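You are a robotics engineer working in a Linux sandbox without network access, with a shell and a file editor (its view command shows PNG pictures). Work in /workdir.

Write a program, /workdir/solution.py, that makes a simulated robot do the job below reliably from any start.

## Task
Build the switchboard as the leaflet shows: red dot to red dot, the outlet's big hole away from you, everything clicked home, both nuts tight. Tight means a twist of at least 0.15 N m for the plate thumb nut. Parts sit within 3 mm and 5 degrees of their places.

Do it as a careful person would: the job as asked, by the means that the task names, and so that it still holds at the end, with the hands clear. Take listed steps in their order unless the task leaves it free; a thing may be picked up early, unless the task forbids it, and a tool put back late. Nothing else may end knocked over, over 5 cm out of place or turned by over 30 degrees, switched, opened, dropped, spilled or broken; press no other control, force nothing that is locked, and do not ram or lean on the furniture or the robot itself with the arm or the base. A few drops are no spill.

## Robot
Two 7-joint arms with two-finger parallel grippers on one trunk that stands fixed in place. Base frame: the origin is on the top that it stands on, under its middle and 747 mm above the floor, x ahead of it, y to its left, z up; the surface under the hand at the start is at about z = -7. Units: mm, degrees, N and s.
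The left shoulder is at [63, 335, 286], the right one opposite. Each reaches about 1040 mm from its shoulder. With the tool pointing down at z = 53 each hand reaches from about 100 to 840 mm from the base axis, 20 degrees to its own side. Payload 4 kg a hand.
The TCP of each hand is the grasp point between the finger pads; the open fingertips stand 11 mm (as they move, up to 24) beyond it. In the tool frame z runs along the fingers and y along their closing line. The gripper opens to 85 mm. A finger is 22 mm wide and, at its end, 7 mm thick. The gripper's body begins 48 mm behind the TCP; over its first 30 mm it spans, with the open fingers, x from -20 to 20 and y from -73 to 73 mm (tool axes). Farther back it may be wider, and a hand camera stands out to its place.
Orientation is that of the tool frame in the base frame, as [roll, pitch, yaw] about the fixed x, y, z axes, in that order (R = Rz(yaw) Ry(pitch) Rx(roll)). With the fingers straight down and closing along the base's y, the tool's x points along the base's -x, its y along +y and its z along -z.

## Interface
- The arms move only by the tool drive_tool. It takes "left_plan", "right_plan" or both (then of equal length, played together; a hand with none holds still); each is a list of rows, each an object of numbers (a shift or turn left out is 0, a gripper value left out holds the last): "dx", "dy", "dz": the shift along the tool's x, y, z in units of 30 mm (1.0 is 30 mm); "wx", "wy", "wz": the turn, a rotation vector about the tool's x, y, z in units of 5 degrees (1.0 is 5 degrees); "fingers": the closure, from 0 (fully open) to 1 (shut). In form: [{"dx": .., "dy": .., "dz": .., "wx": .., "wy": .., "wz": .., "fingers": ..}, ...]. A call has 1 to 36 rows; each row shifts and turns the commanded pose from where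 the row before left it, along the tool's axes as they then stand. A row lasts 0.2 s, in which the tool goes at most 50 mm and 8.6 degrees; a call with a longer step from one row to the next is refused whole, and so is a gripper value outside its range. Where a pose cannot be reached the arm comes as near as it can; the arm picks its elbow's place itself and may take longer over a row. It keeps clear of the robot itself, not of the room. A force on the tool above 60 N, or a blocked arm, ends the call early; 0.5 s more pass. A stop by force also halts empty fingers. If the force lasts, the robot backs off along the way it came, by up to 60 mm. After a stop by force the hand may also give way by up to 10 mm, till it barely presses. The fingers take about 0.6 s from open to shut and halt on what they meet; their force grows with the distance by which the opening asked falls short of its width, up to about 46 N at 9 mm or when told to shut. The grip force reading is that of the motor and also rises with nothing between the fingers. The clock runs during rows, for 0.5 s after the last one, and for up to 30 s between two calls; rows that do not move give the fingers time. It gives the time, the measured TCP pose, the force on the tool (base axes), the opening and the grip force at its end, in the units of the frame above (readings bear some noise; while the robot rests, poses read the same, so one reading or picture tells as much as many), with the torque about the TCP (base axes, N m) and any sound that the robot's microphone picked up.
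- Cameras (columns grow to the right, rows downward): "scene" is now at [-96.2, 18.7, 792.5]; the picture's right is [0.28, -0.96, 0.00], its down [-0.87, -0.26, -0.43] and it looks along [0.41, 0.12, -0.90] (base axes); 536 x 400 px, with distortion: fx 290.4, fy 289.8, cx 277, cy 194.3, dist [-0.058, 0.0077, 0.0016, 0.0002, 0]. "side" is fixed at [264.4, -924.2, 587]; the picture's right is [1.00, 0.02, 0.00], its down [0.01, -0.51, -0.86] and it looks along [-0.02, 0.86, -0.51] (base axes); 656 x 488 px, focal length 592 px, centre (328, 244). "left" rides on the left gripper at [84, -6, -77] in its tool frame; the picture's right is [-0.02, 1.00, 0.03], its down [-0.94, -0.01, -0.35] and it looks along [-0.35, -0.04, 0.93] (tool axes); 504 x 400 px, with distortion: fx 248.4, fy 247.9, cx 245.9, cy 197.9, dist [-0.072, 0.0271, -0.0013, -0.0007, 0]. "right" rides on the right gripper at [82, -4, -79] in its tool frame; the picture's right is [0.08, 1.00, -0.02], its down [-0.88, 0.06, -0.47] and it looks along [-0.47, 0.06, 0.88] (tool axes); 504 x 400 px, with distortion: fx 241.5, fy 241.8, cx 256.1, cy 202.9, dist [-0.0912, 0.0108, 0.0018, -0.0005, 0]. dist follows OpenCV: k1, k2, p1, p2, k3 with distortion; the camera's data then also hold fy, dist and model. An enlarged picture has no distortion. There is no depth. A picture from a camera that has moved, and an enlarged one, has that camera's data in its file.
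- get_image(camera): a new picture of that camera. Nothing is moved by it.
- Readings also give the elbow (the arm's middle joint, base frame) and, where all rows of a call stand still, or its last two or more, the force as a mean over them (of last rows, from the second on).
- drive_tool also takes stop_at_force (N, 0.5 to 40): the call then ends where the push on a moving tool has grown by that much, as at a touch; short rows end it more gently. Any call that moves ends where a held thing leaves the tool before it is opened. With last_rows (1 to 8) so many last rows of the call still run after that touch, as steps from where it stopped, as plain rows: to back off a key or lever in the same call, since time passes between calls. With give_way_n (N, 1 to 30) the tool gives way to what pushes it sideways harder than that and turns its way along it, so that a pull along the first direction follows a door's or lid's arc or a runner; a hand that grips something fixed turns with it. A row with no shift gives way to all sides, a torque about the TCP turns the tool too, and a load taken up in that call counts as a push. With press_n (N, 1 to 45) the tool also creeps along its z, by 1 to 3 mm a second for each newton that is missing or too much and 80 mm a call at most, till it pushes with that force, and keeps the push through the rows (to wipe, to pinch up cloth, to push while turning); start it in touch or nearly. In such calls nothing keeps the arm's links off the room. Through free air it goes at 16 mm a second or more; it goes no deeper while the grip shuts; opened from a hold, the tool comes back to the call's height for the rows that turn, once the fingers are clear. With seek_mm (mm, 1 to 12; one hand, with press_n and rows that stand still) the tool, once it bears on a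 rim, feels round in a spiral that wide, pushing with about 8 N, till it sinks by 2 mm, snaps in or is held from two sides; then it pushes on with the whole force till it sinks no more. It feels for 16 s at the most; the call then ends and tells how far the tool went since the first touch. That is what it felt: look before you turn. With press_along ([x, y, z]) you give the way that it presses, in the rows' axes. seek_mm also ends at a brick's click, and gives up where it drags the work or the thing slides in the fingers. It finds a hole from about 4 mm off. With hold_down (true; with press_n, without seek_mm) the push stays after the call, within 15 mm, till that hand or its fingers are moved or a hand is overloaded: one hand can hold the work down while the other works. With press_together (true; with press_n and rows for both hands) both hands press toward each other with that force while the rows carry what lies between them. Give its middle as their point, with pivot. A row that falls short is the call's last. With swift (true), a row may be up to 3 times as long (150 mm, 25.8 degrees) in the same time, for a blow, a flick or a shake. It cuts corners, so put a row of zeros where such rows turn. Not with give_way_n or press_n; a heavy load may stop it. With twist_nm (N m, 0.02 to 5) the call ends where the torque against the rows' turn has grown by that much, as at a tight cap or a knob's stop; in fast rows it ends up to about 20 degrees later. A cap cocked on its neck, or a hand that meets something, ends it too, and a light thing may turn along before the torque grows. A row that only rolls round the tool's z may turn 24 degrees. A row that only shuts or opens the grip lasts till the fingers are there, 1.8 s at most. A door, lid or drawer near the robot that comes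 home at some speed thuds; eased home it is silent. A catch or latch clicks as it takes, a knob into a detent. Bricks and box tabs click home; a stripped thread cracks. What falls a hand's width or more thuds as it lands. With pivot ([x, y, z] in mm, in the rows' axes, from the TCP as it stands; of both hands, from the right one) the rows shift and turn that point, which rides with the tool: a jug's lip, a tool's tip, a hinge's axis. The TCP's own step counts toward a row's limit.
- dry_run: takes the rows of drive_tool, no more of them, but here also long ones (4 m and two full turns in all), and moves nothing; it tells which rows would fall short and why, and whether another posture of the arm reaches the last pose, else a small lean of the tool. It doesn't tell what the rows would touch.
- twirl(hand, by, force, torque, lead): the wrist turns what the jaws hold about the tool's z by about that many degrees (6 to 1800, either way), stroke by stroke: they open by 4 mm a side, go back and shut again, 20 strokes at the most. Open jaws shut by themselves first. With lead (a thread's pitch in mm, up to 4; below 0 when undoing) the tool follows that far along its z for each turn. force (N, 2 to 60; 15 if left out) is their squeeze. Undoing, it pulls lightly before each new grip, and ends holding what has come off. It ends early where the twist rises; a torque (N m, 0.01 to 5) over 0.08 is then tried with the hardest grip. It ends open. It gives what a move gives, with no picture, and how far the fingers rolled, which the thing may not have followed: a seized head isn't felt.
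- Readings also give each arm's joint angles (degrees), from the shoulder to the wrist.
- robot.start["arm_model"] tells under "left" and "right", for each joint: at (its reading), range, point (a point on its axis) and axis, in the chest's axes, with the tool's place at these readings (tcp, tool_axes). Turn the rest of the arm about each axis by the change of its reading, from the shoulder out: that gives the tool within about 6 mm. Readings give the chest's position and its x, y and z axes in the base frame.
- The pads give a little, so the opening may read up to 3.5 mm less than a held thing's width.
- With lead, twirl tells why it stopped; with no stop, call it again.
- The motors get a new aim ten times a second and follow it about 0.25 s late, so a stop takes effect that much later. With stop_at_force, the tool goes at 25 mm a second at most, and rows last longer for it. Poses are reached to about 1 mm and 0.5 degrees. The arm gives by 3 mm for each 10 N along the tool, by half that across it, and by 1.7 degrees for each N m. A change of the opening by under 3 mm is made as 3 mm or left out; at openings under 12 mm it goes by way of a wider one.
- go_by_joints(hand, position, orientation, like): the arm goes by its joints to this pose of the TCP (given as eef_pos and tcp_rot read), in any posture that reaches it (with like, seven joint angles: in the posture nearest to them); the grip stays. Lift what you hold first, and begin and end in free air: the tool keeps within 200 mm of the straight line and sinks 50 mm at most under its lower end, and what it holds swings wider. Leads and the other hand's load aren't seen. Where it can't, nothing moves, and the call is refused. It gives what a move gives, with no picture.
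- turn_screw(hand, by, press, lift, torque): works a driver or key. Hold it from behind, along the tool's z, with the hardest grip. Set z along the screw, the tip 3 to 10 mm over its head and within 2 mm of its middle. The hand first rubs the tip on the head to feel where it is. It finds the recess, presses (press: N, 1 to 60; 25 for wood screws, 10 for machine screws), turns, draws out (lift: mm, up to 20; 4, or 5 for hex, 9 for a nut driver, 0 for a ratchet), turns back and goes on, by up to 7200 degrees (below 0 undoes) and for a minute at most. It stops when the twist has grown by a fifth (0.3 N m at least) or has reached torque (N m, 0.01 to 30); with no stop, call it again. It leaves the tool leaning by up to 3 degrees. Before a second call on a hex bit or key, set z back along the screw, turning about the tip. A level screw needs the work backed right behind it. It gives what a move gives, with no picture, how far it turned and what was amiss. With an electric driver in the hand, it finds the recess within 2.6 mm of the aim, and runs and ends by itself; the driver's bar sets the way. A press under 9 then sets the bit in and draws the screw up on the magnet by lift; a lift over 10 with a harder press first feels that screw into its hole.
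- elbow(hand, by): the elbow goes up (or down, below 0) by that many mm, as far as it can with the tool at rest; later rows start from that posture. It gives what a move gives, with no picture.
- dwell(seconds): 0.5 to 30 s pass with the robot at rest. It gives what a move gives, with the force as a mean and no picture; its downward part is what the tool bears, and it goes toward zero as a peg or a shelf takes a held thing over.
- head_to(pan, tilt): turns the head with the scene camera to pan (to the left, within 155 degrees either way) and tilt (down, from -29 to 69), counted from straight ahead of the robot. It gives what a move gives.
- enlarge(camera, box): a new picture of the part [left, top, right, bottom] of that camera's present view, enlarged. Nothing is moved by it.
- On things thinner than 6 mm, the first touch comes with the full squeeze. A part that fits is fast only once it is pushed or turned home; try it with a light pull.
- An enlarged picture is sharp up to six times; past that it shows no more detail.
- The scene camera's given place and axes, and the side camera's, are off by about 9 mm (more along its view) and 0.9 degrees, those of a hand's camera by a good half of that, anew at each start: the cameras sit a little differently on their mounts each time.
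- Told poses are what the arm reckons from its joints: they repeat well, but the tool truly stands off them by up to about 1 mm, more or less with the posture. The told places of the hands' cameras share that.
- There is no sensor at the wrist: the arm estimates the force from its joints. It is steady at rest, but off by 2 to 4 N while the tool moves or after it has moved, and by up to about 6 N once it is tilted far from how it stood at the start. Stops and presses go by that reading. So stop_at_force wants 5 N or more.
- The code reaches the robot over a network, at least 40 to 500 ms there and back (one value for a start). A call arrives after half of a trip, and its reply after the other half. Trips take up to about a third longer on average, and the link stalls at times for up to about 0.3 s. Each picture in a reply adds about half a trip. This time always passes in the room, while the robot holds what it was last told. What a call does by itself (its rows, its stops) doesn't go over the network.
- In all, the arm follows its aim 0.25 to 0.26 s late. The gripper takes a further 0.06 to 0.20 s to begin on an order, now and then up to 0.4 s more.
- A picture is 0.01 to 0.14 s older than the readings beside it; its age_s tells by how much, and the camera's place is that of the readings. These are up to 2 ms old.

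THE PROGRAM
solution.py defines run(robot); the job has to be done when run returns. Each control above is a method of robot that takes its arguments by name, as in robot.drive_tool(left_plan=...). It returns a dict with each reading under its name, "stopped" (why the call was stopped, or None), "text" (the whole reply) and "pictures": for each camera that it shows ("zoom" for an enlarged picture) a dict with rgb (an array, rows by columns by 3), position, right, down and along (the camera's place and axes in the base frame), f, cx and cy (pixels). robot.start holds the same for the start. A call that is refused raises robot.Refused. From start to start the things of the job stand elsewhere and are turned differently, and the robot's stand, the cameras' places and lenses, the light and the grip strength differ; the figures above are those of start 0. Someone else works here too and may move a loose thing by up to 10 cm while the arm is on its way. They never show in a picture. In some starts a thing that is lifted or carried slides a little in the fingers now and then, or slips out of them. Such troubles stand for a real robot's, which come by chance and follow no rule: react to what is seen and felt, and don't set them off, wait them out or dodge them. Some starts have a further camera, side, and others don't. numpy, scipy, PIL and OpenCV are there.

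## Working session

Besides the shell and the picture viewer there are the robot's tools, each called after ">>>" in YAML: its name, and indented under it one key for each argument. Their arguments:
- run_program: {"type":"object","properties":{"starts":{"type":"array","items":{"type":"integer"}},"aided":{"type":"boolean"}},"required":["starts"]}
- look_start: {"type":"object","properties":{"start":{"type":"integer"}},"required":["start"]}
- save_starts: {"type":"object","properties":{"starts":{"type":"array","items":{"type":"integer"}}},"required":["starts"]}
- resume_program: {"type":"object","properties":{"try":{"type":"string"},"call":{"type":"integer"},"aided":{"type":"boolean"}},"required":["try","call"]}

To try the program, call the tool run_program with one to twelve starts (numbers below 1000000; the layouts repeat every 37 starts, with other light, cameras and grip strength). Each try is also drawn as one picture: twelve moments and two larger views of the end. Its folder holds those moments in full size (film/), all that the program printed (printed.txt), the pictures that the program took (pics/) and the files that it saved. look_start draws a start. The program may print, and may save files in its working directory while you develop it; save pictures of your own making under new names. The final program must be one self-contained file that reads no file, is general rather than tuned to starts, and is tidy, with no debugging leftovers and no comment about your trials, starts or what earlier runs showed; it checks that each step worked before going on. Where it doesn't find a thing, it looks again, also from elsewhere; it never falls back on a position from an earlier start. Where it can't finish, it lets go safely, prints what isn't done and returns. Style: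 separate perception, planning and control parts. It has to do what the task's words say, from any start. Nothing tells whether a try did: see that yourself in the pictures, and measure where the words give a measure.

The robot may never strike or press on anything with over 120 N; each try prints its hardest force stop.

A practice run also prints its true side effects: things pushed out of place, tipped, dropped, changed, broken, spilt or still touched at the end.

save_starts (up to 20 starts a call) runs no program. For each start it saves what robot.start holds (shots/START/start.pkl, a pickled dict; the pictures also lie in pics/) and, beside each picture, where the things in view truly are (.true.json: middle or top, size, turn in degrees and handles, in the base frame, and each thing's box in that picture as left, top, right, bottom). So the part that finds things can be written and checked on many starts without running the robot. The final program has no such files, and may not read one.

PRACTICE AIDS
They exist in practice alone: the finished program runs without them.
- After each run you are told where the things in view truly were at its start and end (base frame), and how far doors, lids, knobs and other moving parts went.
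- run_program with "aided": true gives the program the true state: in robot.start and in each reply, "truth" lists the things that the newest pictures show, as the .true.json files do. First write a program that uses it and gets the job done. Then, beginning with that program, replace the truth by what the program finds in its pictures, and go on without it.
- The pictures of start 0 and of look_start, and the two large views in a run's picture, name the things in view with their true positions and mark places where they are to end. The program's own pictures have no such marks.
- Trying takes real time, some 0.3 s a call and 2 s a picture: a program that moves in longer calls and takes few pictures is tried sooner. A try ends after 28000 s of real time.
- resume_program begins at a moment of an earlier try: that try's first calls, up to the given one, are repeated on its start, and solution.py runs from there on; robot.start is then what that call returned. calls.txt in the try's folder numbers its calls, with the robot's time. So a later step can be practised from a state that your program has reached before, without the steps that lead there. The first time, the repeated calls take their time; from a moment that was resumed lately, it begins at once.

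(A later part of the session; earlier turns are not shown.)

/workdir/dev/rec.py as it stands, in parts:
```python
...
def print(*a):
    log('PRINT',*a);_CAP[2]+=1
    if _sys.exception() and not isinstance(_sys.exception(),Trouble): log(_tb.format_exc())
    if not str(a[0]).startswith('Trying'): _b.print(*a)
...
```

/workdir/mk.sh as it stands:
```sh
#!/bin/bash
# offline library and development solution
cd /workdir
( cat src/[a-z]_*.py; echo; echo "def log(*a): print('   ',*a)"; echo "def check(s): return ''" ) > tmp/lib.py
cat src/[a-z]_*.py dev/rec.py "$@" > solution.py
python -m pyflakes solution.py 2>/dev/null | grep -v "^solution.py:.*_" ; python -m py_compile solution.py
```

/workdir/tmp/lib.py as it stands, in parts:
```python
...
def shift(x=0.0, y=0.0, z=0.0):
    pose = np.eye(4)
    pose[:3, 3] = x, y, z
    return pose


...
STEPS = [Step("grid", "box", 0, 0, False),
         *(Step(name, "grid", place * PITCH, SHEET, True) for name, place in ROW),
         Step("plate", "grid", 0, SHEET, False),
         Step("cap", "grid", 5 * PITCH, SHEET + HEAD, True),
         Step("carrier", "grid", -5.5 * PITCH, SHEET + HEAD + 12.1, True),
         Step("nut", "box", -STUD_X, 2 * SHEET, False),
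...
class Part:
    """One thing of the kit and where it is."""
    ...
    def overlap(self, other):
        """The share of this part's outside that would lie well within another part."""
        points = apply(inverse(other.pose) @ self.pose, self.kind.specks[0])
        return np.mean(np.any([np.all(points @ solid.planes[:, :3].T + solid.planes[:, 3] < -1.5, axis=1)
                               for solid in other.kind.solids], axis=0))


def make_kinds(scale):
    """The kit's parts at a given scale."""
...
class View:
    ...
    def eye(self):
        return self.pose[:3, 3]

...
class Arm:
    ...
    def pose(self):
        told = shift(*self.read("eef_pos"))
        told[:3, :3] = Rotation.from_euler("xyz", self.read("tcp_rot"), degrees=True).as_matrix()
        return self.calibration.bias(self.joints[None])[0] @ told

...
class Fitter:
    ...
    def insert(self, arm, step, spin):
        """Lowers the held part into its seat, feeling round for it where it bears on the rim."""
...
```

```bash
cd /workdir && cat src/g_recognise.py src/p_arm.py
```

```text
# Logarithmic ranges: brightness against the table's and blueness, first on upright faces, which mirror
# the table, then on level ones, which in shadow look like upright ones; last the greenness.
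LOOKS = {
    "white": ((-0.5, 3.0), (-0.15, 0.12), (0.3, 3.0), (-0.12, 0.1), (-0.03, 0.03)),
    "dark": ((-4.0, -0.85), (-0.1, 0.35), (-2.0, -0.35), (-0.1, 0.1), (-0.05, 0.06)),
    "glossy": ((-4.0, -0.5), (-0.1, 0.35), (-2.0, -0.05), (-0.1, 0.1), (-0.05, 0.05)),
    "hole": ((-4.0, -0.6), (-1.0, 0.4), (-4.0, -0.5), (-1.0, 0.4), (-0.2, 0.2)),
    "pocket": ((-4.0, -0.6), (-3.0, 0.2), (-4.0, 2.0), (-3.0, -0.2), (0.0, 1.0)),
    "steel": ((-0.8, 0.6), (-0.12, 0.3), (-0.3, 1.5), (-0.12, 0.08), (-0.04, 0.04)),
    "mirror": ((-0.9, 0.6), (-0.12, 0.4), (-0.6, 1.2), (-0.12, 0.2), (-0.06, 0.06)),
    "grey": ((-1.5, -0.4), (-0.15, 0.2), (-0.3, 0.4), (-0.07, 0.07), (-0.04, 0.04)),
    "cream": ((-0.7, 0.5), (-0.4, -0.12), (-0.2, 1.0), (-0.3, -0.08), (-0.02, 0.12)),
    "green": ((-2.0, 1.0), (0.0, 0.7), (-1.0, 1.0), (-0.1, 0.5), (0.16, 2.0)),
    "blue": ((-2.0, 1.0), (0.5, 3.0), (-1.0, 1.0), (0.5, 3.0), (-0.3, 0.16)),
    "red": ((-2.0, 1.0), (-3.0, 0.0), (-1.0, 1.0), (-3.0, -0.2), (-2.0, -0.22)),
    "wood": ((-2.0, 0.0), (-1.2, -0.1), (-1.2, 0.4), (-1.3, -0.25), (-0.2, 0.12)),
    "brass": ((-2.0, 2.0), (-3.0, -0.4), (-1.0, 2.0), (-3.0, -0.3), (0.0, 1.0)),
    "print": ((-4.0, 3.0), (-3.0, 3.0), (-4.0, 3.0), (-3.0, 3.0), (-3.0, 3.0)),
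}
COLOURS = np.array(sorted([*LOOKS, "table"]))


class Evidence:
    """How much better each colour would explain each bit of a view than the known things do."""

    STRIDE = 3

    def __init__(self, view):
        self.view = view
        coarse = np.s_[::self.STRIDE, ::self.STRIDE]
        colours = view.colours
        light, blue, green, table, wood = (layer[coarse].ravel() for layer in (
            colours.light, colours.blue, colours.green, colours.table, colours.wood))
        self.shape = view.clear[coarse].shape
        self.pixels = np.indices(self.shape)[::-1].reshape(2, -1).T * float(self.STRIDE)

        def within(values, limits, soft):
            return ramp(values, limits[0] - soft, limits[0]) * ramp(values, limits[1] + soft, limits[1])

        def match(colour):
            if colour == "table":
                return [np.maximum(table * ramp(light, -1.2, -0.8), wood / 2)] * 2
            looks = LOOKS[colour]
            upright, level = (within(light, looks[k], 0.3) * within(blue, looks[k + 1], 0.1) for k in (0, 2))
            return np.array([upright, np.maximum(level, 0.7 * upright)]) * within(green, looks[4], 0.06)

        matches = np.array([match(colour) for colour in COLOURS])
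        colour, self.distance, _ = first_hits(view, view.others, self.pixels)
        known = matches[COLOURS.searchsorted(colour), :, np.arange(len(colour))].max(axis=1)
        self.gains = (matches - np.maximum(known, 0.15)) * view.clear[coarse].ravel()

    def oddness(self, kinds):
        """A picture of how much each bit looks like a part of these kinds that isn't known yet."""
        colours = {solid.colour for kind in kinds for solid in kind.solids[:2]} - {"mirror"}
        odd = self.gains[COLOURS.searchsorted(list(colours))].max(axis=(0, 1)).reshape(self.shape)
        return np.kron(odd.clip(0), np.ones((self.STRIDE,) * 2, np.float32))[:self.view.size[1], :self.view.size[0]]

    def rough_scores(self, kind, poses, share):
        """The area that a part would explain at each pose, from a share of its specks."""
        points, normals, colours = (values[:int(share * len(values))] for values in kind.specks)
        local = inverse(self.view.pose) @ poses
        seen = apply(local, points)
        cells = np.rint((seen[..., :2] / seen[..., 2:] * self.view.focal + self.view.centre) / self.STRIDE)
        inside = np.all((cells >= 0) & (cells < self.shape[::-1]), axis=-1)
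        index = np.where(inside, cells @ [1, self.shape[1]], 0).astype(int)
        distance = np.sqrt(np.einsum("npi,npi->np", seen, seen))
        eyes = -np.einsum("ni,nij->nj", local[:, :3, 3], local[:, :3, :3])
        area = np.maximum(eyes @ normals.T - np.sum(points * normals, axis=1), 0) / distance
        level = poses[:, 2, :3] @ unit(normals).T > 0.75
        gain = self.gains[COLOURS.searchsorted(colours), level.astype(int), index]
        return np.sum(gain * area * (inside & (distance < self.distance[index] + 2)), axis=1) / share

    def score(self, kind, pose):
        """The area that a part at a pose explains, and the area that it shows."""
        colour, distance, normal = first_hits(self.view, [(pose, kind.solids)], self.pixels)
        shown = np.flatnonzero((distance < self.distance + 2) & self.view.shows(self.pixels))
        area = (self.STRIDE * self.view.depth(pose[:3, 3]) / self.view.focal[0]) ** 2
        gain = self.gains[COLOURS.searchsorted(colour[shown]), (normal[shown, 2] > 0.75).astype(int), shown]
        return np.array([gain.sum(), len(shown)]) * area


class Sighting:
    """A guess at a part, fitted to the edges in some views, and how well the views bear it out."""

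    def __init__(self, evidence, kind, pose, slack, axes=np.eye(4)):
        frame = axes.copy()
        frame[:3, 3] = apply(pose, kind.middle)
        fit = Fit([each.view for each in evidence], kind.solids, pose, slack, (2.5, 1.2, 0.8), frame)
        self.kind, self.pose, self.support = kind, fit.pose, fit.support
        score, area = sum(each.score(kind, fit.pose) for each in evidence)
        self.match = score / max(area, 100.0)
        self.merit = score * (0.3 + self.support)
        self.quality = self.support + max(self.match, 0)
        self.edges = fit.count * fit.support

    @property
    def sure(self):
        return self.match > 0.35 and self.support > 0.68

    @property
    def likely(self):
        return self.support > np.interp(self.match, (0, 0.2), (0.78, 0.58))


def climb(evidence, kind, seeds, spread, keep, axes=np.eye(4)):
    """Improves the best of some poses by chance steps of some spread along and about the axes.

    Returns the best score and pose.
    """
    def scores_of(poses, share):
        chunks = np.array_split(poses, len(poses) // 120 + 1)
        return sum(np.concatenate([each.rough_scores(kind, chunk, share) for chunk in chunks]) for each in evidence)

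    chance = np.random.default_rng(0)
    poses = seeds[np.argsort(-scores_of(seeds, 0.2))[:keep]]
    for size in np.geomspace(1, 0.15, 9):
        tries = max(24, 90 // len(poses))
        steps = chance.normal(size=(len(poses) * tries, 6)) * spread * size
        steps[::tries] = 0
        moved = np.repeat(poses @ shift(*kind.middle), tries, axis=0)
        moved[:, :3, :3] = turns(steps[:, 3:] @ axes[:3, :3].T)[:, :3, :3] @ moved[:, :3, :3]
        moved[:, :3, 3] += steps[:, :3] @ axes[:3, :3].T
        moved = moved @ shift(*-kind.middle)
        scores = scores_of(moved, 0.35 if size > 0.4 else 1.0).reshape(-1, tries)
        best = np.arange(len(poses)) * tries + scores.argmax(axis=1)
        poses = moved[best[np.argsort(-scores.max(axis=1))[:max(2, int(0.75 * len(poses)))]]]
    return scores.max(), poses[0]


def scattered(pose, kind, spread, count):
    """Poses strewn about one, up to some spread along and about its level axes."""
    steps = np.random.default_rng(0).uniform(-1, 1, (count, 6)) * spread
    frame = shift(*apply(pose, kind.middle)) @ turn(z=heading(pose[:3, 0]))
    return frame @ turns(steps[:, 3:], steps[:, :3]) @ inverse(frame) @ pose


def lying_like(pose, kind):
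    """The pose of a part that is turned like this one and lies on the origin."""
    centred = shift(*-apply(pose, kind.middle)) @ pose
    return shift(z=-apply(centred, kind.corners)[:, 2].min()) @ centred


def resting_poses(kind, point):
    """For each face that a part can lie on, poses turned every way about a point of its support."""
    faces = [np.eye(4), turn(x=90), turn(x=180)] + ([turn(y=90), turn(y=-90), turn(x=-90)] if kind.turns else [])
    places = turns([(0, 0, yaw) for yaw in range(0, 360, 20) for _ in range(5)],
                   point + np.tile([(0, 0, 0), (6, 0, 0), (-6, 0, 0), (0, 6, 0), (0, -6, 0)], (18, 1)))
    return [places @ lying_like(face, kind) for face in faces]


def look_alikes(part, kinds):
    """The kinds and poses that look much like a part: those of its size, or all round ones."""
    kind = part.kind
    if kind.in_row:
        changes = [turn(z=angle) for angle in range(0, 360, 90 if kind.size[0] > kind.size[1] else 180)]
        return [(other, part.pose @ change) for other in kinds for change in changes
                if np.array_equal(other.grip_size, kind.grip_size)]
    return [(other, part.pose @ shift(*kind.middle) @ turn(y=angle) @ shift(*-other.middle))
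            for other in kinds for angle in (0, 180) if other is kind or not (other.turns or kind.turns)]


def rough_guesses(evidence, kinds, point, anyhow):
    """Kinds and poses of parts that lie flat on a point, or lean there anyhow; those first whose colours fit best."""
    starts = sorted(((kind, seeds) for kind in kinds for seeds in resting_poses(kind, point)),
                    key=lambda start: -sum(each.rough_scores(*start, 0.2) for each in evidence).max())
    guesses = [(*climb(evidence, kind, seeds, (3.5, 3.5, 0.5, 0, 0, 10), 4), kind) for kind, seeds in starts[:16]]
    if anyhow:
        places = point + np.random.default_rng(0).uniform((-9, -9, -8), (9, 9, 30), (3000, 3))
        for kind in kinds:
            seeds = poses_of(Rotation.random(3000, 0), places) @ shift(*-kind.middle)
            guesses.append((*climb(evidence, kind, seeds, (3, 3, 3, 12, 12, 12), 50), kind))
    return [(kind, pose) for _, pose, kind in sorted(guesses, key=lambda guess: -guess[0])]


def polished(sighting, refit, spread, tries):
    """A sighting with little support, bettered by fitting it anew from poses strewn about it."""
    kind = sighting.kind
    for step in np.random.default_rng(0).uniform(-1, 1, (tries, 6)) * spread:
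        if sighting.support < 0.88:
            start = sighting.pose @ shift(*kind.middle + step[:3]) @ turn(*step[3:]) @ shift(*-kind.middle)
            sighting = max(sighting, refit(kind, start), key=lambda each: each.quality)
    return sighting


def recognise(views, kinds, wanted, point, anyhow=False):
    """The likeliest small part that lies flat on a point, or else leans there anyhow.

    A module whose face can't be made out is taken for one of the wanted kinds.
    """
    def sighting(kind, pose):
        tilt = 5 if anyhow or kind.turns else 0.1
        return Sighting(evidence, kind, pose, (3, 3, 1 + anyhow, tilt, tilt, 6))

    evidence = [Evidence(view) for view in views]
    best = max((sighting(*guess) for guess in rough_guesses(evidence, kinds, point, anyhow)[:6]),
               key=lambda each: each.merit)
    if best.kind.in_row:
        alike = look_alikes(polished(best, sighting, (3, 3, 3, 15, 15, 15), 40 * anyhow), kinds)
        return sighting(*max(alike, key=lambda guess: sum(each.score(*guess)[0] + 25 * (guess[0] in wanted)
                                                          for each in evidence)))
    alike, foot = look_alikes(best, kinds), np.append(apply(best.pose, best.kind.middle)[:2], point[2])
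    for kind in [kind for kind in kinds if not (kind.turns or best.kind.turns)]:
        upright, sideways, upended = resting_poses(kind, foot)
        alike += [(kind, pose) for pose in (upright[0], upended[0], *sideways[::5])]
    found = sorted((sighting(*guess) for guess in alike), key=lambda each: each.edges)
    unlike = {(each.kind, round(each.pose[2, 2])): each for each in found}.values()
    return max((polished(sighting(each.kind, each.pose), sighting, (4, 4, 4, 25, 25, 25), 40 * anyhow)
                for each in {*unlike, *found[-4:]}), key=lambda each: each.edges * (1 + 0.03 * each.pose[2, 2]))


def follow(views, part, slack, axes=np.eye(4)):
    """A sighting of a part that should be within about some slack of its pose. The farther off, the less it counts."""
    evidence = [Evidence(view) for view in views]
    sighting = Sighting(evidence, part.kind, part.pose, np.divide(slack, 5), axes)
    if sighting.support > 0.85:
        return sighting
    _, pose = climb(evidence, part.kind, np.array([part.pose] * 4), np.array(slack), 4, axes)
    if part.kind.turns is None:
        pose = pose @ turn(z=-turn_of(inverse(part.pose) @ pose)[2])
    others = [Sighting(evidence, part.kind, start, slack, axes) for start in (part.pose, pose)]
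    for other in others:
        moved = (apply(other.pose, part.kind.middle) - part.middle) @ axes[:3, :3]
        other.quality -= min(0.05 + 0.02 * norm(moved / np.maximum(slack[:3], 1)) ** 2, 0.45)
    return max(sighting, *others, key=lambda each: each.quality)


def follow_down(views, part, depth, slack, axes=np.eye(4)):
    """The best sighting of a part that may have sunk straight down by up to some depth."""
    sightings = []
    for z in np.linspace(0, depth, int(depth / (1.5 * slack[2])) + 2):
        sightings.append(follow(views, Part(part.kind, shift(z=-z) @ part.pose), slack, axes))
        if sightings[-1].support > 0.84:
            break
    return max(sightings, key=lambda each: each.quality)


def rocker_shade(view, kind, pose):
    """How much darker than its top an upright rocker's flank looks near the end that should stand out."""
    toward = unit(apply(inverse(pose), view.eye))
    points = [[(np.sign(toward[0]) * x, y, HEAD + z) for y in range(9, 15)] for x, z in ((8.8, 2.3), (7.6, 4.0))]
    pixels = view.project(apply(pose, np.multiply(points, kind.scale)))
    flank, top = view.sample(view.colours.light, pixels).mean(axis=1)
    seen = abs(toward[0]) > 0.2 and abs(toward[1]) < 0.3 and pose[2, 2] > 0.95 and view.shows(pixels).all()
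    return top - flank if seen else np.nan


def truer_look_alike(view, part, kinds):
    """The true kind and pose of a module that a view shows to be another than thought, or the other way round.

    Only a face that looks up is lit well enough to tell the kind from one view.
    """
    evidence, kind = Evidence(view), part.kind
    kinds = kinds if part.pose[2, 2] > 0.9 else [kind]
    best = max(look_alikes(part, kinds), key=lambda guess: evidence.score(*guess)[0])
    if evidence.score(*best)[0] > evidence.score(kind, part.pose)[0] + 70:
        return best
    as_thought, turned_round = (evidence.score(kind, pose)[0] + 300 * rocker_shade(view, kind, pose)
                                for pose in (part.pose, part.pose @ turn(z=180)))
    if kind.name in ("switch", "bell push") and turned_round > as_thought + 15:
        return kind, part.pose @ turn(z=180)
    return None


def measure_box(views, pose):
    """The support, the box's pose and the kit's scale, from close views of the box's ends."""
    evidence, found = [Evidence(view) for view in views], []
    for scale in np.arange(0.9, 1.12, 0.03):
        kind = make_kinds(scale)["box"]
        seeds = scattered(shift(z=(scale - 1) * BOX_HEIGHT) @ pose, kind, (20, 10, 3, 0, 0, 2), 300)
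        _, start = climb(evidence, kind, seeds, (4, 2, 1, 0, 0, 0.5), 4)
        fit = Fit(views, kind.solids, start, (4, 4, 3, 0, 0, 1), (5, 3, 1.5, 0.8), start, 0.03)
        found.append((fit.support, fit.pose, scale * fit.scale))
    return max(found, key=lambda each: each[0])


def settled(poses, kind, heights):
    """Level poses of a long part, each lowered and tilted till it rests on a plan of heights."""
    under = np.array(list(itertools.product(np.linspace(-0.5, 0.5, 33), np.linspace(-0.5, 0.5, 4), [0]))) * kind.size
    tilts = turns(list(itertools.product(range(-36, 37, 6), range(-14, 15, 2), [0])))
    floor = Plan.at(heights, apply(poses, under))
    lifts = np.array([np.max(floor - rise, axis=1) for rise in apply(tilts, under)[..., 2].astype(np.float32)])
    poses = poses @ tilts[lifts.argmin(axis=0)]
    poses[:, 2, 3] = lifts.min(axis=0)
    return poses


def find_long_part(views, part, heights):
    """The likeliest pose of the grid or the plate, which has been moved or has fallen from where it was."""
    evidence, kind = [Evidence(view) for view in views], part.kind
    level = shift(*part.middle) @ turn(z=heading(part.pose[:3, 0]))
    seeds = [settled(scattered(level, kind, (110, 140, 0, 0, 0, yaw), 5000), kind, heights) for yaw in (25, 90)]
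    seeds.append(scattered(shift(z=-25) @ part.pose, kind, (25, 35, 35, 30, 10, 10), 3000))
    return climb(evidence, kind, np.vstack(seeds), (8, 5, 4, 8, 2, 2), 40, level)[1]


def measure_long_part(views, part):
    """A sighting of the grid or the plate from close views of its ends."""
    def sighting(kind, pose):
        return Sighting(evidence, kind, pose, (3, 3, 3, 5, 1, 1), pose)

    evidence, kind = [Evidence(view) for view in views], part.kind
    seeds = scattered(part.pose, kind, (6, 5, 7, 14, 1, 1.5), 800)
    _, pose = climb(evidence, kind, seeds, (2, 2, 2, 4, 0.7, 0.7), 8, part.pose)
    best = polished(sighting(kind, pose), sighting, (2, 3, 4, 4, 0.7, 0.5), 16)
    if kind.name not in DOT_X:
        return best
    return max((sighting(kind, red_dot_first(views, Part(kind, best.pose @ turn(z=angle)))) for angle in (0, 180)),
               key=lambda each: each.quality)


# =============================================================================
# Control
# =============================================================================

class Link:
    """The robot, its latest readings, and a count of the snaps that it has heard."""

    def __init__(self, robot):
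        self.robot, self.reading, self.snaps = robot, dict(robot.start), 0

    def call(self, control, **arguments):
        try:
            reply = getattr(self.robot, control)(**arguments)
        except self.robot.Refused as refusal:
            raise Trouble(f"{control} was refused: {refusal}") from None
        self.reading.update(reply)
        self.snaps += any(sound in str(reply.get("heard")) for sound in ("snap", "click"))
        return reply


def rows_between(poses):
    """The rows of drive_tool that lead through these poses."""
    rows = []
    for before, after in zip(poses, poses[1:]):
        step = inverse(before) @ after
        values = np.append(step[:3, 3] / 30, turn_of(step) / 5)
        rows.append(dict(zip(("dx", "dy", "dz", "wx", "wy", "wz"), values.tolist())))
    return rows


class Arm:
    """One arm with its gripper and camera. `aim` is the pose that it was last told, `load` its grasp."""

    MOST_ROWS = 36

    def __init__(self, link, name):
        self.link, self.name = link, name
        self.side = 1 if name == "left" else -1
        self.model = ArmModel(link.reading["arm_model"][name], shift(*link.reading["chest position"]))
        self.calibration = Calibration(self.model)
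        self.lens = View(link.call("get_image", camera=name)["pictures"][name])
        self.lens.pose = inverse(self.pose) @ self.lens.told
        self.palette = None
        self.aim = self.pose
        self.load = None

    def read(self, what):
        return np.array(self.link.reading[f"{self.name}_{what}"], float)

    @property
    def pose(self):
        told = shift(*self.read("eef_pos"))
        told[:3, :3] = Rotation.from_euler("xyz", self.read("tcp_rot"), degrees=True).as_matrix()
        return self.calibration.bias(self.joints[None])[0] @ told

    @property
    def joints(self):
        return self.read("joint angles")

    @property
    def width(self):
        return float(self.read("width"))

    @property
    def held(self):
        """The part in the hand, where it is now."""
        return Part(self.load.kind, self.pose @ self.load.within)

    def photograph(self, point=None, span=None):
        """An undistorted view: all that the camera sees, or span mm about a point."""
        size = self.lens.size
        middle = half = size / 2
        if point is not None:
            local = apply(self.lens.pose @ inverse(self.pose @ self.lens.pose @ self.calibration.mount), point)
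            half = half * np.clip(span * self.lens.focal[0] / self.lens.depth(local) / size[1], 1 / 6, 1)
            middle = np.clip(self.lens.project(local), half, size - half)
        box = np.rint([*(middle - half), *(middle + half)]).astype(int).tolist()
        picture = self.link.call("enlarge", camera=self.name, box=box)["pictures"]["zoom"]
        view = View(picture, self.joints, self.palette)
        self.calibration.correct([view])
        view.cover(self.pose, finger_shape(round(self.width), 1.0 if self.load else 3.0))
        if self.palette:
            view.cover(np.eye(4), TRUNK + SHOULDERS)
        return view

    def drive(self, rows, **options):
        """Plays rows, and tells why they were stopped, if they were."""
        stopped = self.link.call("drive_tool", **{f"{self.name}_plan": rows}, **options)["stopped"]
        if stopped:
            self.aim = self.pose
        if self.load and not self.load.agrees_with(self.width):
            self.aim = self.pose
            raise Trouble(f"the {self.load.kind.name} slipped in the {self.name} hand")
        return stopped

    def can_follow(self, poses):
        stride = len(poses) // (self.MOST_ROWS - 8) + 1
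        rows = rows_between([self.aim, *poses[:-7:stride], *poses[-7:]])
        try:
            reply = self.link.call("dry_run", **{f"{self.name}_plan": rows})
        except Trouble:
            return False
        return f"{self.name} hand would fall short" not in reply

    def move(self, *poses, step=45.0):
        """Goes through the poses in free air, at most step mm in a row."""
        path = subdivide([self.aim, *poses], step, 8.3)
        rows = rows_between(path + path[-1:])
        for first in range(0, len(rows), self.MOST_ROWS):
            stopped = self.drive(rows[first:first + self.MOST_ROWS])
            if stopped:
                raise Trouble(f"the {self.name} arm stopped: {stopped}")
        self.arrive(path[-1])

    def arrive(self, goal):
        distance, angle = gap(self.pose, goal)
        self.aim = goal if distance < 4 and angle < 1.2 else self.pose
        if distance > 12 or angle > 4:
            raise Trouble(f"the {self.name} hand ended {distance:.0f} mm and {angle:.0f} degrees short")

    def trim(self, goal, angle=0.5):
        """Goes to a pose nearby, and makes up for what it misses it by."""
        for _ in range(4):
            self.aim = blend(self.aim, self.pose, 0.6)
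            self.move(goal, step=10)
            if np.all(np.less(gap(self.pose, goal), (0.9, angle))):
                break

    def travel(self, goal, room, then=()):
        """Goes to a pose, clear of the room, if it can go on from there through the poses `then`."""
        self.raise_elbow()
        self.step_aside(room)
        for way in routes(self, room, goal):
            if self.can_follow([*way, *then]):
                self.move(*way)
                self.unwind(room)
                return True
        return False

    def step_aside(self, room):
        """Rises and moves away from anything tall that the hand has come too near to."""
        raised = shift(z=60) @ self.aim
        if room.spare(raised, self.width, self.load) < 0:
            poses = np.array([shift(*reach * turn(z=bearing)[:3, 0]) @ raised
                              for reach in (15, 30, 60) for bearing in range(0, 360, 30)])
            for pose in poses[(room.spare(poses, self.width, self.load) > 12)][:5]:
                if self.can_follow([raised, pose]):
                    self.move(raised, pose, step=20)
                    break

    def raise_elbow(self):
        """Takes out the sag that the elbow gathers on the arm's ways."""
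        (posture,), (strain,) = self.model.postures(self.aim[None])
        sag = self.model.elbow_height(posture) - self.model.elbow_height(self.joints)
        if strain < np.inf and sag > 30:
            with contextlib.suppress(Trouble):
                self.link.call("elbow", hand=self.name, by=float(sag))

    def unwind(self, room):
        """Takes out the twist that the upper arm gathers on its ways, if there is room to."""
        self.raise_elbow()
        (posture,), (strain,) = self.model.postures(self.aim[None])
        if strain < np.inf and not self.load and abs(posture[2] - self.joints[2]) > 30:
            sway = joint_path(self.model, [self.joints, posture], self.aim, self.aim)
            if room.spare(sway, self.width).min() > 15 and norm(sway[:, :3, 3] - self.aim[:3, 3]).max() < 60:
                with contextlib.suppress(Trouble):
                    self.take_posture(self.aim)

    def feel(self, goal, step=1.5, force=6.0):
        """Goes toward a pose till it meets something, and tells whether it did."""
        start = self.aim
        path = subdivide([start, goal], max(step, gap(start, goal)[0] / (self.MOST_ROWS - 2)), 2.0)
        if not self.drive(rows_between(path + path[-1:]), stop_at_force=force):
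            self.arrive(goal)
            return False
        way = goal[:3, 3] - start[:3, 3]
        self.aim = blend(start, goal, way @ (self.pose[:3, 3] - start[:3, 3]) / (way @ way))
        return True

    def press(self, force, goal=None, **options):
        """Presses straight down, for a moment or on the way to a goal, and eases off again."""
        down = (-UP @ self.aim[:3, :3]).tolist()
        rows = [{"dx": 0.0}] * 7 if goal is None else rows_between(subdivide([self.aim, goal], 2.0, 2.0))
        self.drive(rows, press_n=force, press_along=down, **options)
        self.drive([{"dx": 0.0}] * 3, press_n=4, press_along=down)
        self.aim = self.pose

    def rise(self, height, step=15.0):
        self.move(shift(z=height) @ self.aim, step=step)

    def set_fingers(self, width):
        self.drive([{"fingers": float(np.clip(1 - width / 85, 0, 1))}, {"dx": 0.0}])

    def screw(self, angle, torque):
        """Screws on what lies between the fingers. Tells how far they rolled, and why they stopped, if they did."""
        reply = self.link.call("twirl", hand=self.name, by=angle, force=20, torque=torque, lead=LEAD)
        self.aim = self.pose
        return abs(float(reply.get("fingers rolled", 0))), reply["stopped"]

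    def swing(self, start, end):
        """Goes round the column from one bearing to another, high over the table."""
        bearings = np.linspace(start, end, int(abs(end - start) / 6.5) + 2)
        self.move(*(sweep_pose(self, bearing) for bearing in bearings[1:]))

    def take_posture(self, pose):
        """Goes by the joints to the easiest posture at a pose."""
        angles = Rotation.from_matrix(pose[:3, :3]).as_euler("xyz", degrees=True)
        self.link.call("go_by_joints", hand=self.name, position=pose[:3, 3].tolist(),
                       orientation=angles.tolist(), like=self.model.postures(pose[None])[0][0].tolist())
        self.arrive(pose)
```

```bash
cd /workdir && export OMP_NUM_THREADS=1 && ./mk.sh && cat > dev/t71.py <<'E'
import sys; sys.path.insert(0,'tmp')
from lib import *
k=make_kinds(1.0)
box=Part(k['box'],np.eye(4),True)
parts=[box]
for st in STEPS:
    p=Part(k[st.name],shift(st.x,0,st.z))
    out=[]
    for d in [(0,0,0),(1.5,0,0),(0,1.5,0),(0,0,-1.5),(1,1,-2)]:
        q=Part(p.kind,p.pose@shift(*d))
        out.append(round(max(q.overlap(o) for o in parts),3))
    print(st.name,out)
    parts.append(p)
E
python dev/t71.py; cat dev/t66.py; cat dev/rec.py
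```

```text
grid [np.float64(0.0), np.float64(0.0), np.float64(0.0), np.float64(0.0), np.float64(0.143)]
fuse [np.float64(0.0), np.float64(0.0), np.float64(0.0), np.float64(0.0), np.float64(0.009)]
indicator [np.float64(0.0), np.float64(0.0), np.float64(0.0), np.float64(0.0), np.float64(0.014)]
outlet [np.float64(0.0), np.float64(0.0), np.float64(0.0), np.float64(0.0), np.float64(0.019)]
switch [np.float64(0.0), np.float64(0.0), np.float64(0.0), np.float64(0.0), np.float64(0.014)]
switch [np.float64(0.0), np.float64(0.0), np.float64(0.0), np.float64(0.0), np.float64(0.014)]
switch [np.float64(0.0), np.float64(0.0), np.float64(0.0), np.float64(0.0), np.float64(0.014)]
switch [np.float64(0.0), np.float64(0.0), np.float64(0.0), np.float64(0.0), np.float64(0.014)]
switch [np.float64(0.0), np.float64(0.0), np.float64(0.0), np.float64(0.0), np.float64(0.014)]
bell push [np.float64(0.0), np.float64(0.0), np.float64(0.0), np.float64(0.0), np.float64(0.014)]
regulator [np.float64(0.0), np.float64(0.0), np.float64(0.0), np.float64(0.0), np.float64(0.022)]
plate [np.float64(0.001), np.float64(0.0), np.float64(0.001), np.float64(0.001), np.float64(0.23)]
cap [np.float64(0.0), np.float64(0.0), np.float64(0.0), np.float64(0.022), np.float64(0.253)]
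carrier [np.float64(0.0), np.float64(0.0), np.float64(0.0), np.float64(0.124), np.float64(0.136)]
nut [np.float64(0.004), np.float64(0.004), np.float64(0.002), np.float64(0.016), np.float64(0.123)]
nut [np.float64(0.004), np.float64(0.004), np.float64(0.002), np.float64(0.016), np.float64(0.123)]
from data import *
from t34 import NAME
import glob
for d in sorted(sum((glob.glob(f'/workdir/runs/{a}') for a in sys.argv[1:]),[])):
    V=rviews(d.split('/')[-1],lambda r:'inspect_small' in r['tag']);out=[]
    for key,W in itertools.groupby(V,lambda v:tuple(v.rec['args'][0])):
        W=list(W);place=np.array(key)-12*UP;T=W[-1].rec['truth'];T=(T['things'] if isinstance(T,dict) else T) or []
        T=[t for t in T if norm((t['centre']-place)[:2])<25 and NAME.get(t['name']) in('cap','nut')]
        if not T or len(W)<2: continue
        kinds=[k for n,k in W[0].K.items() if not k.long and not any(p.fitted and p.kind is k and n not in('switch','nut') for p in W[0].parts)]
        s=recognise(W[:2],kinds,kinds,place)
        if not s.sure and len(W)>2: s=recognise(W,kinds,kinds,place,True)
        e=norm(apply(s.pose,s.kind.middle)-T[0]['centre']);tl=angle_between(s.pose[:3,2],UP)
        out.append(f"{s.kind.name} {s.match:.2f} {s.support:.2f}"+(f" !!{NAME[T[0]['name']]} e{e:.0f} {tl:.0f}/{T[0]['tilt']} v{W[0].id}" if e>2.5 or abs(tl-T[0]['tilt'])>10 or s.kind.name!=NAME[T[0]['name']] else ''))
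    print(d[-11:],'; '.join(out),flush=True)


# ---- development only: log and record views
import sys as _sys, pickle as _pickle, time as _time, builtins as _b, resource as _res, traceback as _tb
_out=open('out.txt','w',buffering=1); np.set_printoptions(suppress=True,precision=1,linewidth=200)
_LINK=[None];_VIEWS=open('views.pkl','wb');_N=[0];_TRUTH=[[]];_CREW=[None]
_NAME={'fuse module':'fuse','indicator module':'indicator','outlet module':'outlet','switch module':'switch','bell push module':'bell push','fan regulator module':'regulator','fuse carrier':'carrier','regulator cap':'cap','plate thumb nut':'nut','module grid':'grid','face plate':'plate'}
_CAP=[4500,7,0]
_acc=Fitter.accept
def _ac(self,part,step): _acc(self,part,step);_CAP[2]=0;log('ACCEPT',step.name)
Fitter.accept=_ac
def log(*a):
    t=_LINK[0].reading['time'] if _LINK[0] else 0
    _b.print(f'[{t:.0f} c{_N[0]}]',*a,file=_out)
def print(*a):
    log('PRINT',*a);_CAP[2]+=1
    if _sys.exception() and not isinstance(_sys.exception(),Trouble): log(_tb.format_exc())
    if not str(a[0]).startswith('Trying'): _b.print(*a)
def check(s):
    m=apply(s.pose,s.kind.middle)
    if not _TRUTH[0]: return ''
    t=min(_TRUTH[0],key=lambda t:norm(m-t['centre']));n=_NAME.get(t['name'],t['name'])
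    return f"T{'' if n==s.kind.name else ' WRONG '+n} {m-t['centre']} tilt {t.get('tilt')}" if norm(m-t['centre'])<25 else 'T none'
_call=Link.call
def _c(self,control,**k):
    _LINK[0]=self;_N[0]+=1
    if self.reading['time']>_CAP[0] or _CAP[2]>_CAP[1]: raise SystemExit('dev cap')
    try: r=_call(self,control,**k)
    except Trouble as e: log(' REFUSED',str(e)[:200]);raise
    self.last=r
    if r.get('truth') is not None and r.get('pictures'):
        t=r['truth'];_TRUTH[0]=t['things'] if isinstance(t,dict) else t
    if control not in('enlarge','get_image','dry_run'):
        ex=[x[:230] for x in r['text'].split('\n') if x and not x.startswith(('left_','right_','chest','head pan','time','left j','right j','truth','stops so far'))]
        if ex: log('  ..',*ex)
    return r
Link.call=_c
_photo=Arm.photograph
def _p(self,*a,**k):
    v=_photo(self,*a,**k);v.id=_N[0];r=self.link.last
    cv2.imwrite(f'v{v.id:04d}.png',v.rgb[...,::-1],[cv2.IMWRITE_PNG_COMPRESSION,1])
    f=_sys._getframe(1);tag=[]
    while f and len(tag)<8: tag.append(f.f_code.co_name);f=f.f_back
    sc=_CREW[0].scene if _CREW[0] else None
    _pickle.dump(dict(id=v.id,arm=self.name,tag=tag,pic={k:x for k,x in r['pictures']['zoom'].items() if k!='rgb'},tool=self.pose,width=self.width,joints=self.joints,pose=v.pose,args=a,truth=r.get('truth'),time=self.link.reading['time'],
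      load=self.load and (self.load.kind.name,self.load.within),scale=sc and sc.box.kind.scale,level=sc and sc.level,parts=sc and [(p.kind.name,p.pose,p.fitted) for p in sc.parts],palette=self.palette and vars(self.palette)),_VIEWS);_VIEWS.flush()
    return v
Arm.photograph=_p
_move=Arm.move
def _m(self,*a,**k):
    try: _move(self,*a,**k)
    finally: log(' mv',self.name,_sys._getframe(1).f_code.co_name,len(a),self.pose[:3,3],'err',self.pose[:3,3]-a[-1][:3,3],'%.2f'%gap(self.pose,a[-1])[1],self.joints.astype(int))
Arm.move=_m
_tp=Arm.take_posture
def _t(self,p):
    _tp(self,p);log(' posture',self.name,self.joints.astype(int),'err',self.pose[:3,3]-p[:3,3])
Arm.take_posture=_t
_cf=Arm.can_follow
def _f(self,poses):
    r=_cf(self,poses)
    if not r: log(' NOFOLLOW',self.name,len(poses),poses[-1][:3,3],str(self.link.last.get(f'{self.name} hand would fall short'))[:200])
    return r
Arm.can_follow=_f
_ci=Crew.__init__
def _i(self,robot): _ci(self,robot);_CREW[0]=self
Crew.__init__=_i
def _state(name):
    c=_CREW[0];sc=c.scene
    _pickle.dump(dict(call=_N[0],scale=sc.box.kind.scale,level=sc.level,parts=[(p.kind.name,p.pose,p.fitted) for p in sc.parts],lost=[(p.kind.name,p.pose,p.fitted) for p in sc.lost],working=c.working and c.working.name,
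      arms={a.name:dict(mount=a.calibration.mount,zeros=a.calibration.zeros,palette=vars(a.palette),aim=a.aim,joints=a.joints,lens=a.lens.pose) for a in c.arms}),open(name,'wb'))
_adv=Fitter.advance
def _a(self,part,step,whim):
    if not hasattr(self,'saved'):
        self.saved=1;np.savez_compressed('maps.npz',furniture=self.scene.furniture,top=self.scene.top,free=self.scene.free)
    _state(f's{_N[0]:04d}.pkl')
    log('ADVANCE',step.name,part.middle,'rss',_res.getrusage(0).ru_maxrss//1024,'cpu',round(_time.process_time()))
    return _adv(self,part,step,whim)
Fitter.advance=_a
_cov=open('cov.txt','w',buffering=1);_mon=_sys.monitoring;_mon.use_tool_id(1,'cov');_SRC=open('solution.py').read().split('\n');_FN=run.__code__.co_filename
def _line(code,n):
    if code.co_filename==_FN: _cov.write(code.co_qualname.split('.<')[0]+'|'+_SRC[n-1].strip()+'\n')
    return _mon.DISABLE
_mon.register_callback(1,_mon.events.LINE,_line);_mon.set_events(1,_mon.events.LINE)
_run=run
def run(robot):
    _pickle.dump({k:v for k,v in robot.start.items() if k!='pictures'},open('start.pkl','wb'))
    try: _run(robot)
    except SystemExit: print('DEV CAP')
    except Exception: log(_tb.format_exc());raise
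    log('END rss',_res.getrusage(0).ru_maxrss//1024,'cpu',round(_time.process_time()))
```

```bash
cd /workdir && export OMP_NUM_THREADS=1 && cat dev/t70.py dev/last.sh; grep -h "note .*T none\|note .*WRONG" runs/04[0-3]*/out.txt | cut -c1-150 | head -40
```

```text
from data import *
from t34 import NAME
import glob
def hard(pat):
  for d in sorted(sum((glob.glob(f'/workdir/runs/{a}') for a in pat),[])):
    run=d.split('/')[-1];V=rviews(run,lambda r:'inspect_small' in r['tag'] and 'survey' not in r['tag'])
    for key,W in itertools.groupby(V,lambda v:tuple(v.rec['args'][0])):
        W=list(W)[:3];place=np.array(key)-12*UP;T=W[-1].rec['truth'];T=(T['things'] if isinstance(T,dict) else T) or []
        T=[t for t in T if norm((t['centre']-place)[:2])<22 and NAME.get(t['name']) not in(None,'grid','plate') and min(norm(p.middle-t['centre']) for p in W[0].parts)>6]
        if T and len(W)==3:
            kinds=[k for n,k in W[0].K.items() if not k.long and not any(p.fitted and p.kind is k and n not in('switch','nut') for p in W[0].parts)]
            yield run,W,place,kinds,W[0].K[NAME[T[0]['name']]],T[0]
if __name__=='__main__':
  ims=[]
  for run,W,place,kinds,k,T in hard(sys.argv[2:]):
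    t=time.time();s=recognise(W,kinds,[k],place,True);e=norm(apply(s.pose,s.kind.middle)-T['centre']);tl=angle_between(s.pose[:3,2],UP)
    bad=e>2.5 or abs(tl-T['tilt'])>10 or s.kind is not k or not s.likely
    print(run[1:3]+run[-2:],W[0].id,f"{k.name} {s.match:.2f} {s.support:.2f}"+(f" !!{s.kind.name} e{e:.0f} {tl:.0f}/{T['tilt']} {time.time()-t:.0f}s" if bad else ''),end='; ',flush=True)
    if bad: ims.append(show(W[1],s.kind,s.pose))
  if ims: sheet(ims,4,out=f'/workdir/tmp/{sys.argv[1]}.png',scale=.5)
#!/bin/bash
# last.sh RUN [lines]: events since the last accepted part
n=$(grep -n ACCEPT /workdir/runs/$1/out.txt | tail -1 | cut -d: -f1); tail -n +${n:-1} /workdir/runs/$1/out.txt | grep -E "${3:-ACCEPT|DROP|dropped|PRINT|note|move |dragged}" | sed 's/array//g;s/\[ */[/g;s/  */ /g;s/PRINT Trying again://' | cut -c1-125 | head -${2:-14}
[629 c316] note nut [ 346.5 -107.3   30.3] 90 m 0.01 s 0.23 T none
[660 c327] note cap [412.8 117.7   9.7] 90 m -0.51 s 0.32 T none
[677 c334] note nut [349.2 -65.   30.4] 90 m 0.08 s 0.32 T none
[689 c340] note cap [356.1  75.2  32. ] 90 m -0.60 s 0.39 T none
[709 c349] note nut [346.9 -11.3  27.2] 179 m 0.06 s 0.24 T none
[739 c355] note nut [464.2 145.    8. ] 90 m -0.58 s 0.18 T none
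[889 c485] note nut [298.3 -79.5  12.2] 90 m -0.19 s 0.31 T none
[1780 c1048] note carrier [309.9 -75.8  69.4] 2 m -0.83 s 0.84 T WRONG fuse [-1.1 -0.8 15.4] tilt 0
[1708 c960] note nut [ 281.  -285.5   10.6] 90 m -0.08 s 0.08 T none
[1718 c966] note carrier [297.1 -73.9  26.2] 90 m 0.00 s 0.00 T none
[1727 c972] note cap [ 404.3 -239.8   24.6] 90 m -0.81 s 0.22 T none
[1739 c978] note carrier [ 302.8 -204.2   26.4] 90 m -0.01 s 0.00 T none
[1747 c984] note cap [ 336.5 -287.2   12.8] 90 m -0.94 s 0.12 T none
[1759 c990] note cap [395.8 -47.3  12.9] 90 m -0.95 s 0.09 T none
[2472 c1346] note cap [275.  -48.4  18.2] 90 m -0.27 s 0.65 T none
[2503 c1357] note nut [ 351.9 -146.6   16.4] 90 m -0.30 s 0.25 T none
[2513 c1363] note nut [ 251.9 -157.3   16.3] 90 m -0.28 s 0.23 T none
[2522 c1369] note cap [ 431.5 -140.    17.5] 90 m -0.99 s 0.13 T none
[2532 c1375] note cap [430.1 -14.3  17.5] 90 m -0.77 s 0.24 T none
[2601 c1423] note cap [ 447.2 -274.9   17.5] 90 m -0.94 s 0.19 T none
[2612 c1429] note carrier [268.8   0.9  12.1] 90 m -0.82 s 0.50 T none
[2620 c1435] note nut [ 239.6 -114.2    4.5] 90 m -0.28 s 0.07 T none
[2640 c1442] note cap [-90.9  57.1   1.2] 0 m 0.54 s 0.07 T none
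[2655 c1449] note cap [ 471.2 -218.5   18.1] 90 m -0.98 s 0.19 T none
[2666 c1455] note cap [407.   35.   17.5] 90 m -0.99 s 0.10 T none
[2733 c1504] note nut [ 437.5 -183.2    4.5] 90 m -0.29 s 0.22 T none
[2743 c1510] note nut [ 419.8 -286.1    4.5] 90 m -0.22 s 0.19 T none
[2753 c1516] note carrier [259.4  54.8  14.3] 179 m -0.03 s 0.10 T none
[2762 c1522] note nut [460.9  13.7  15.5] 90 m -0.30 s 0.22 T none
[2772 c1528] note cap [ 279.  -111.3    6.5] 90 m -0.13 s 0.35 T none
[2783 c1534] note cap [255.1 117.9  18.2] 90 m -0.03 s 0.05 T none
[2870 c1588] note nut [676.5 584.7   4.2] 88 m 0.02 s 0.27 T none
[2896 c1594] note nut [397.1 430.1   4.5] 90 m -0.26 s 0.19 T none
[2906 c1600] note cap [398.7 151.1   6.3] 90 m -0.72 s 0.24 T none
[2950 c1615] note nut [ 885.3 -403.6    4.5] 88 m 0.81 s 0.16 T none
[3028 c1637] note nut [664.8 644.9   4.4] 90 m 0.02 s 0.26 T none
[3115 c1686] note cap [-104.2  178.     1.2] 0 m 0.81 s 0.07 T none
[3128 c1693] note nut [428.6 -97.   15.5] 90 m -0.25 s 0.20 T none
[3156 c1703] note cap [413.7 305.    6.5] 90 m -0.87 s 0.13 T none
[3183 c1713] note nut [ 498.4 -289.9    4.4] 90 m -0.37 s 0.20 T none
```

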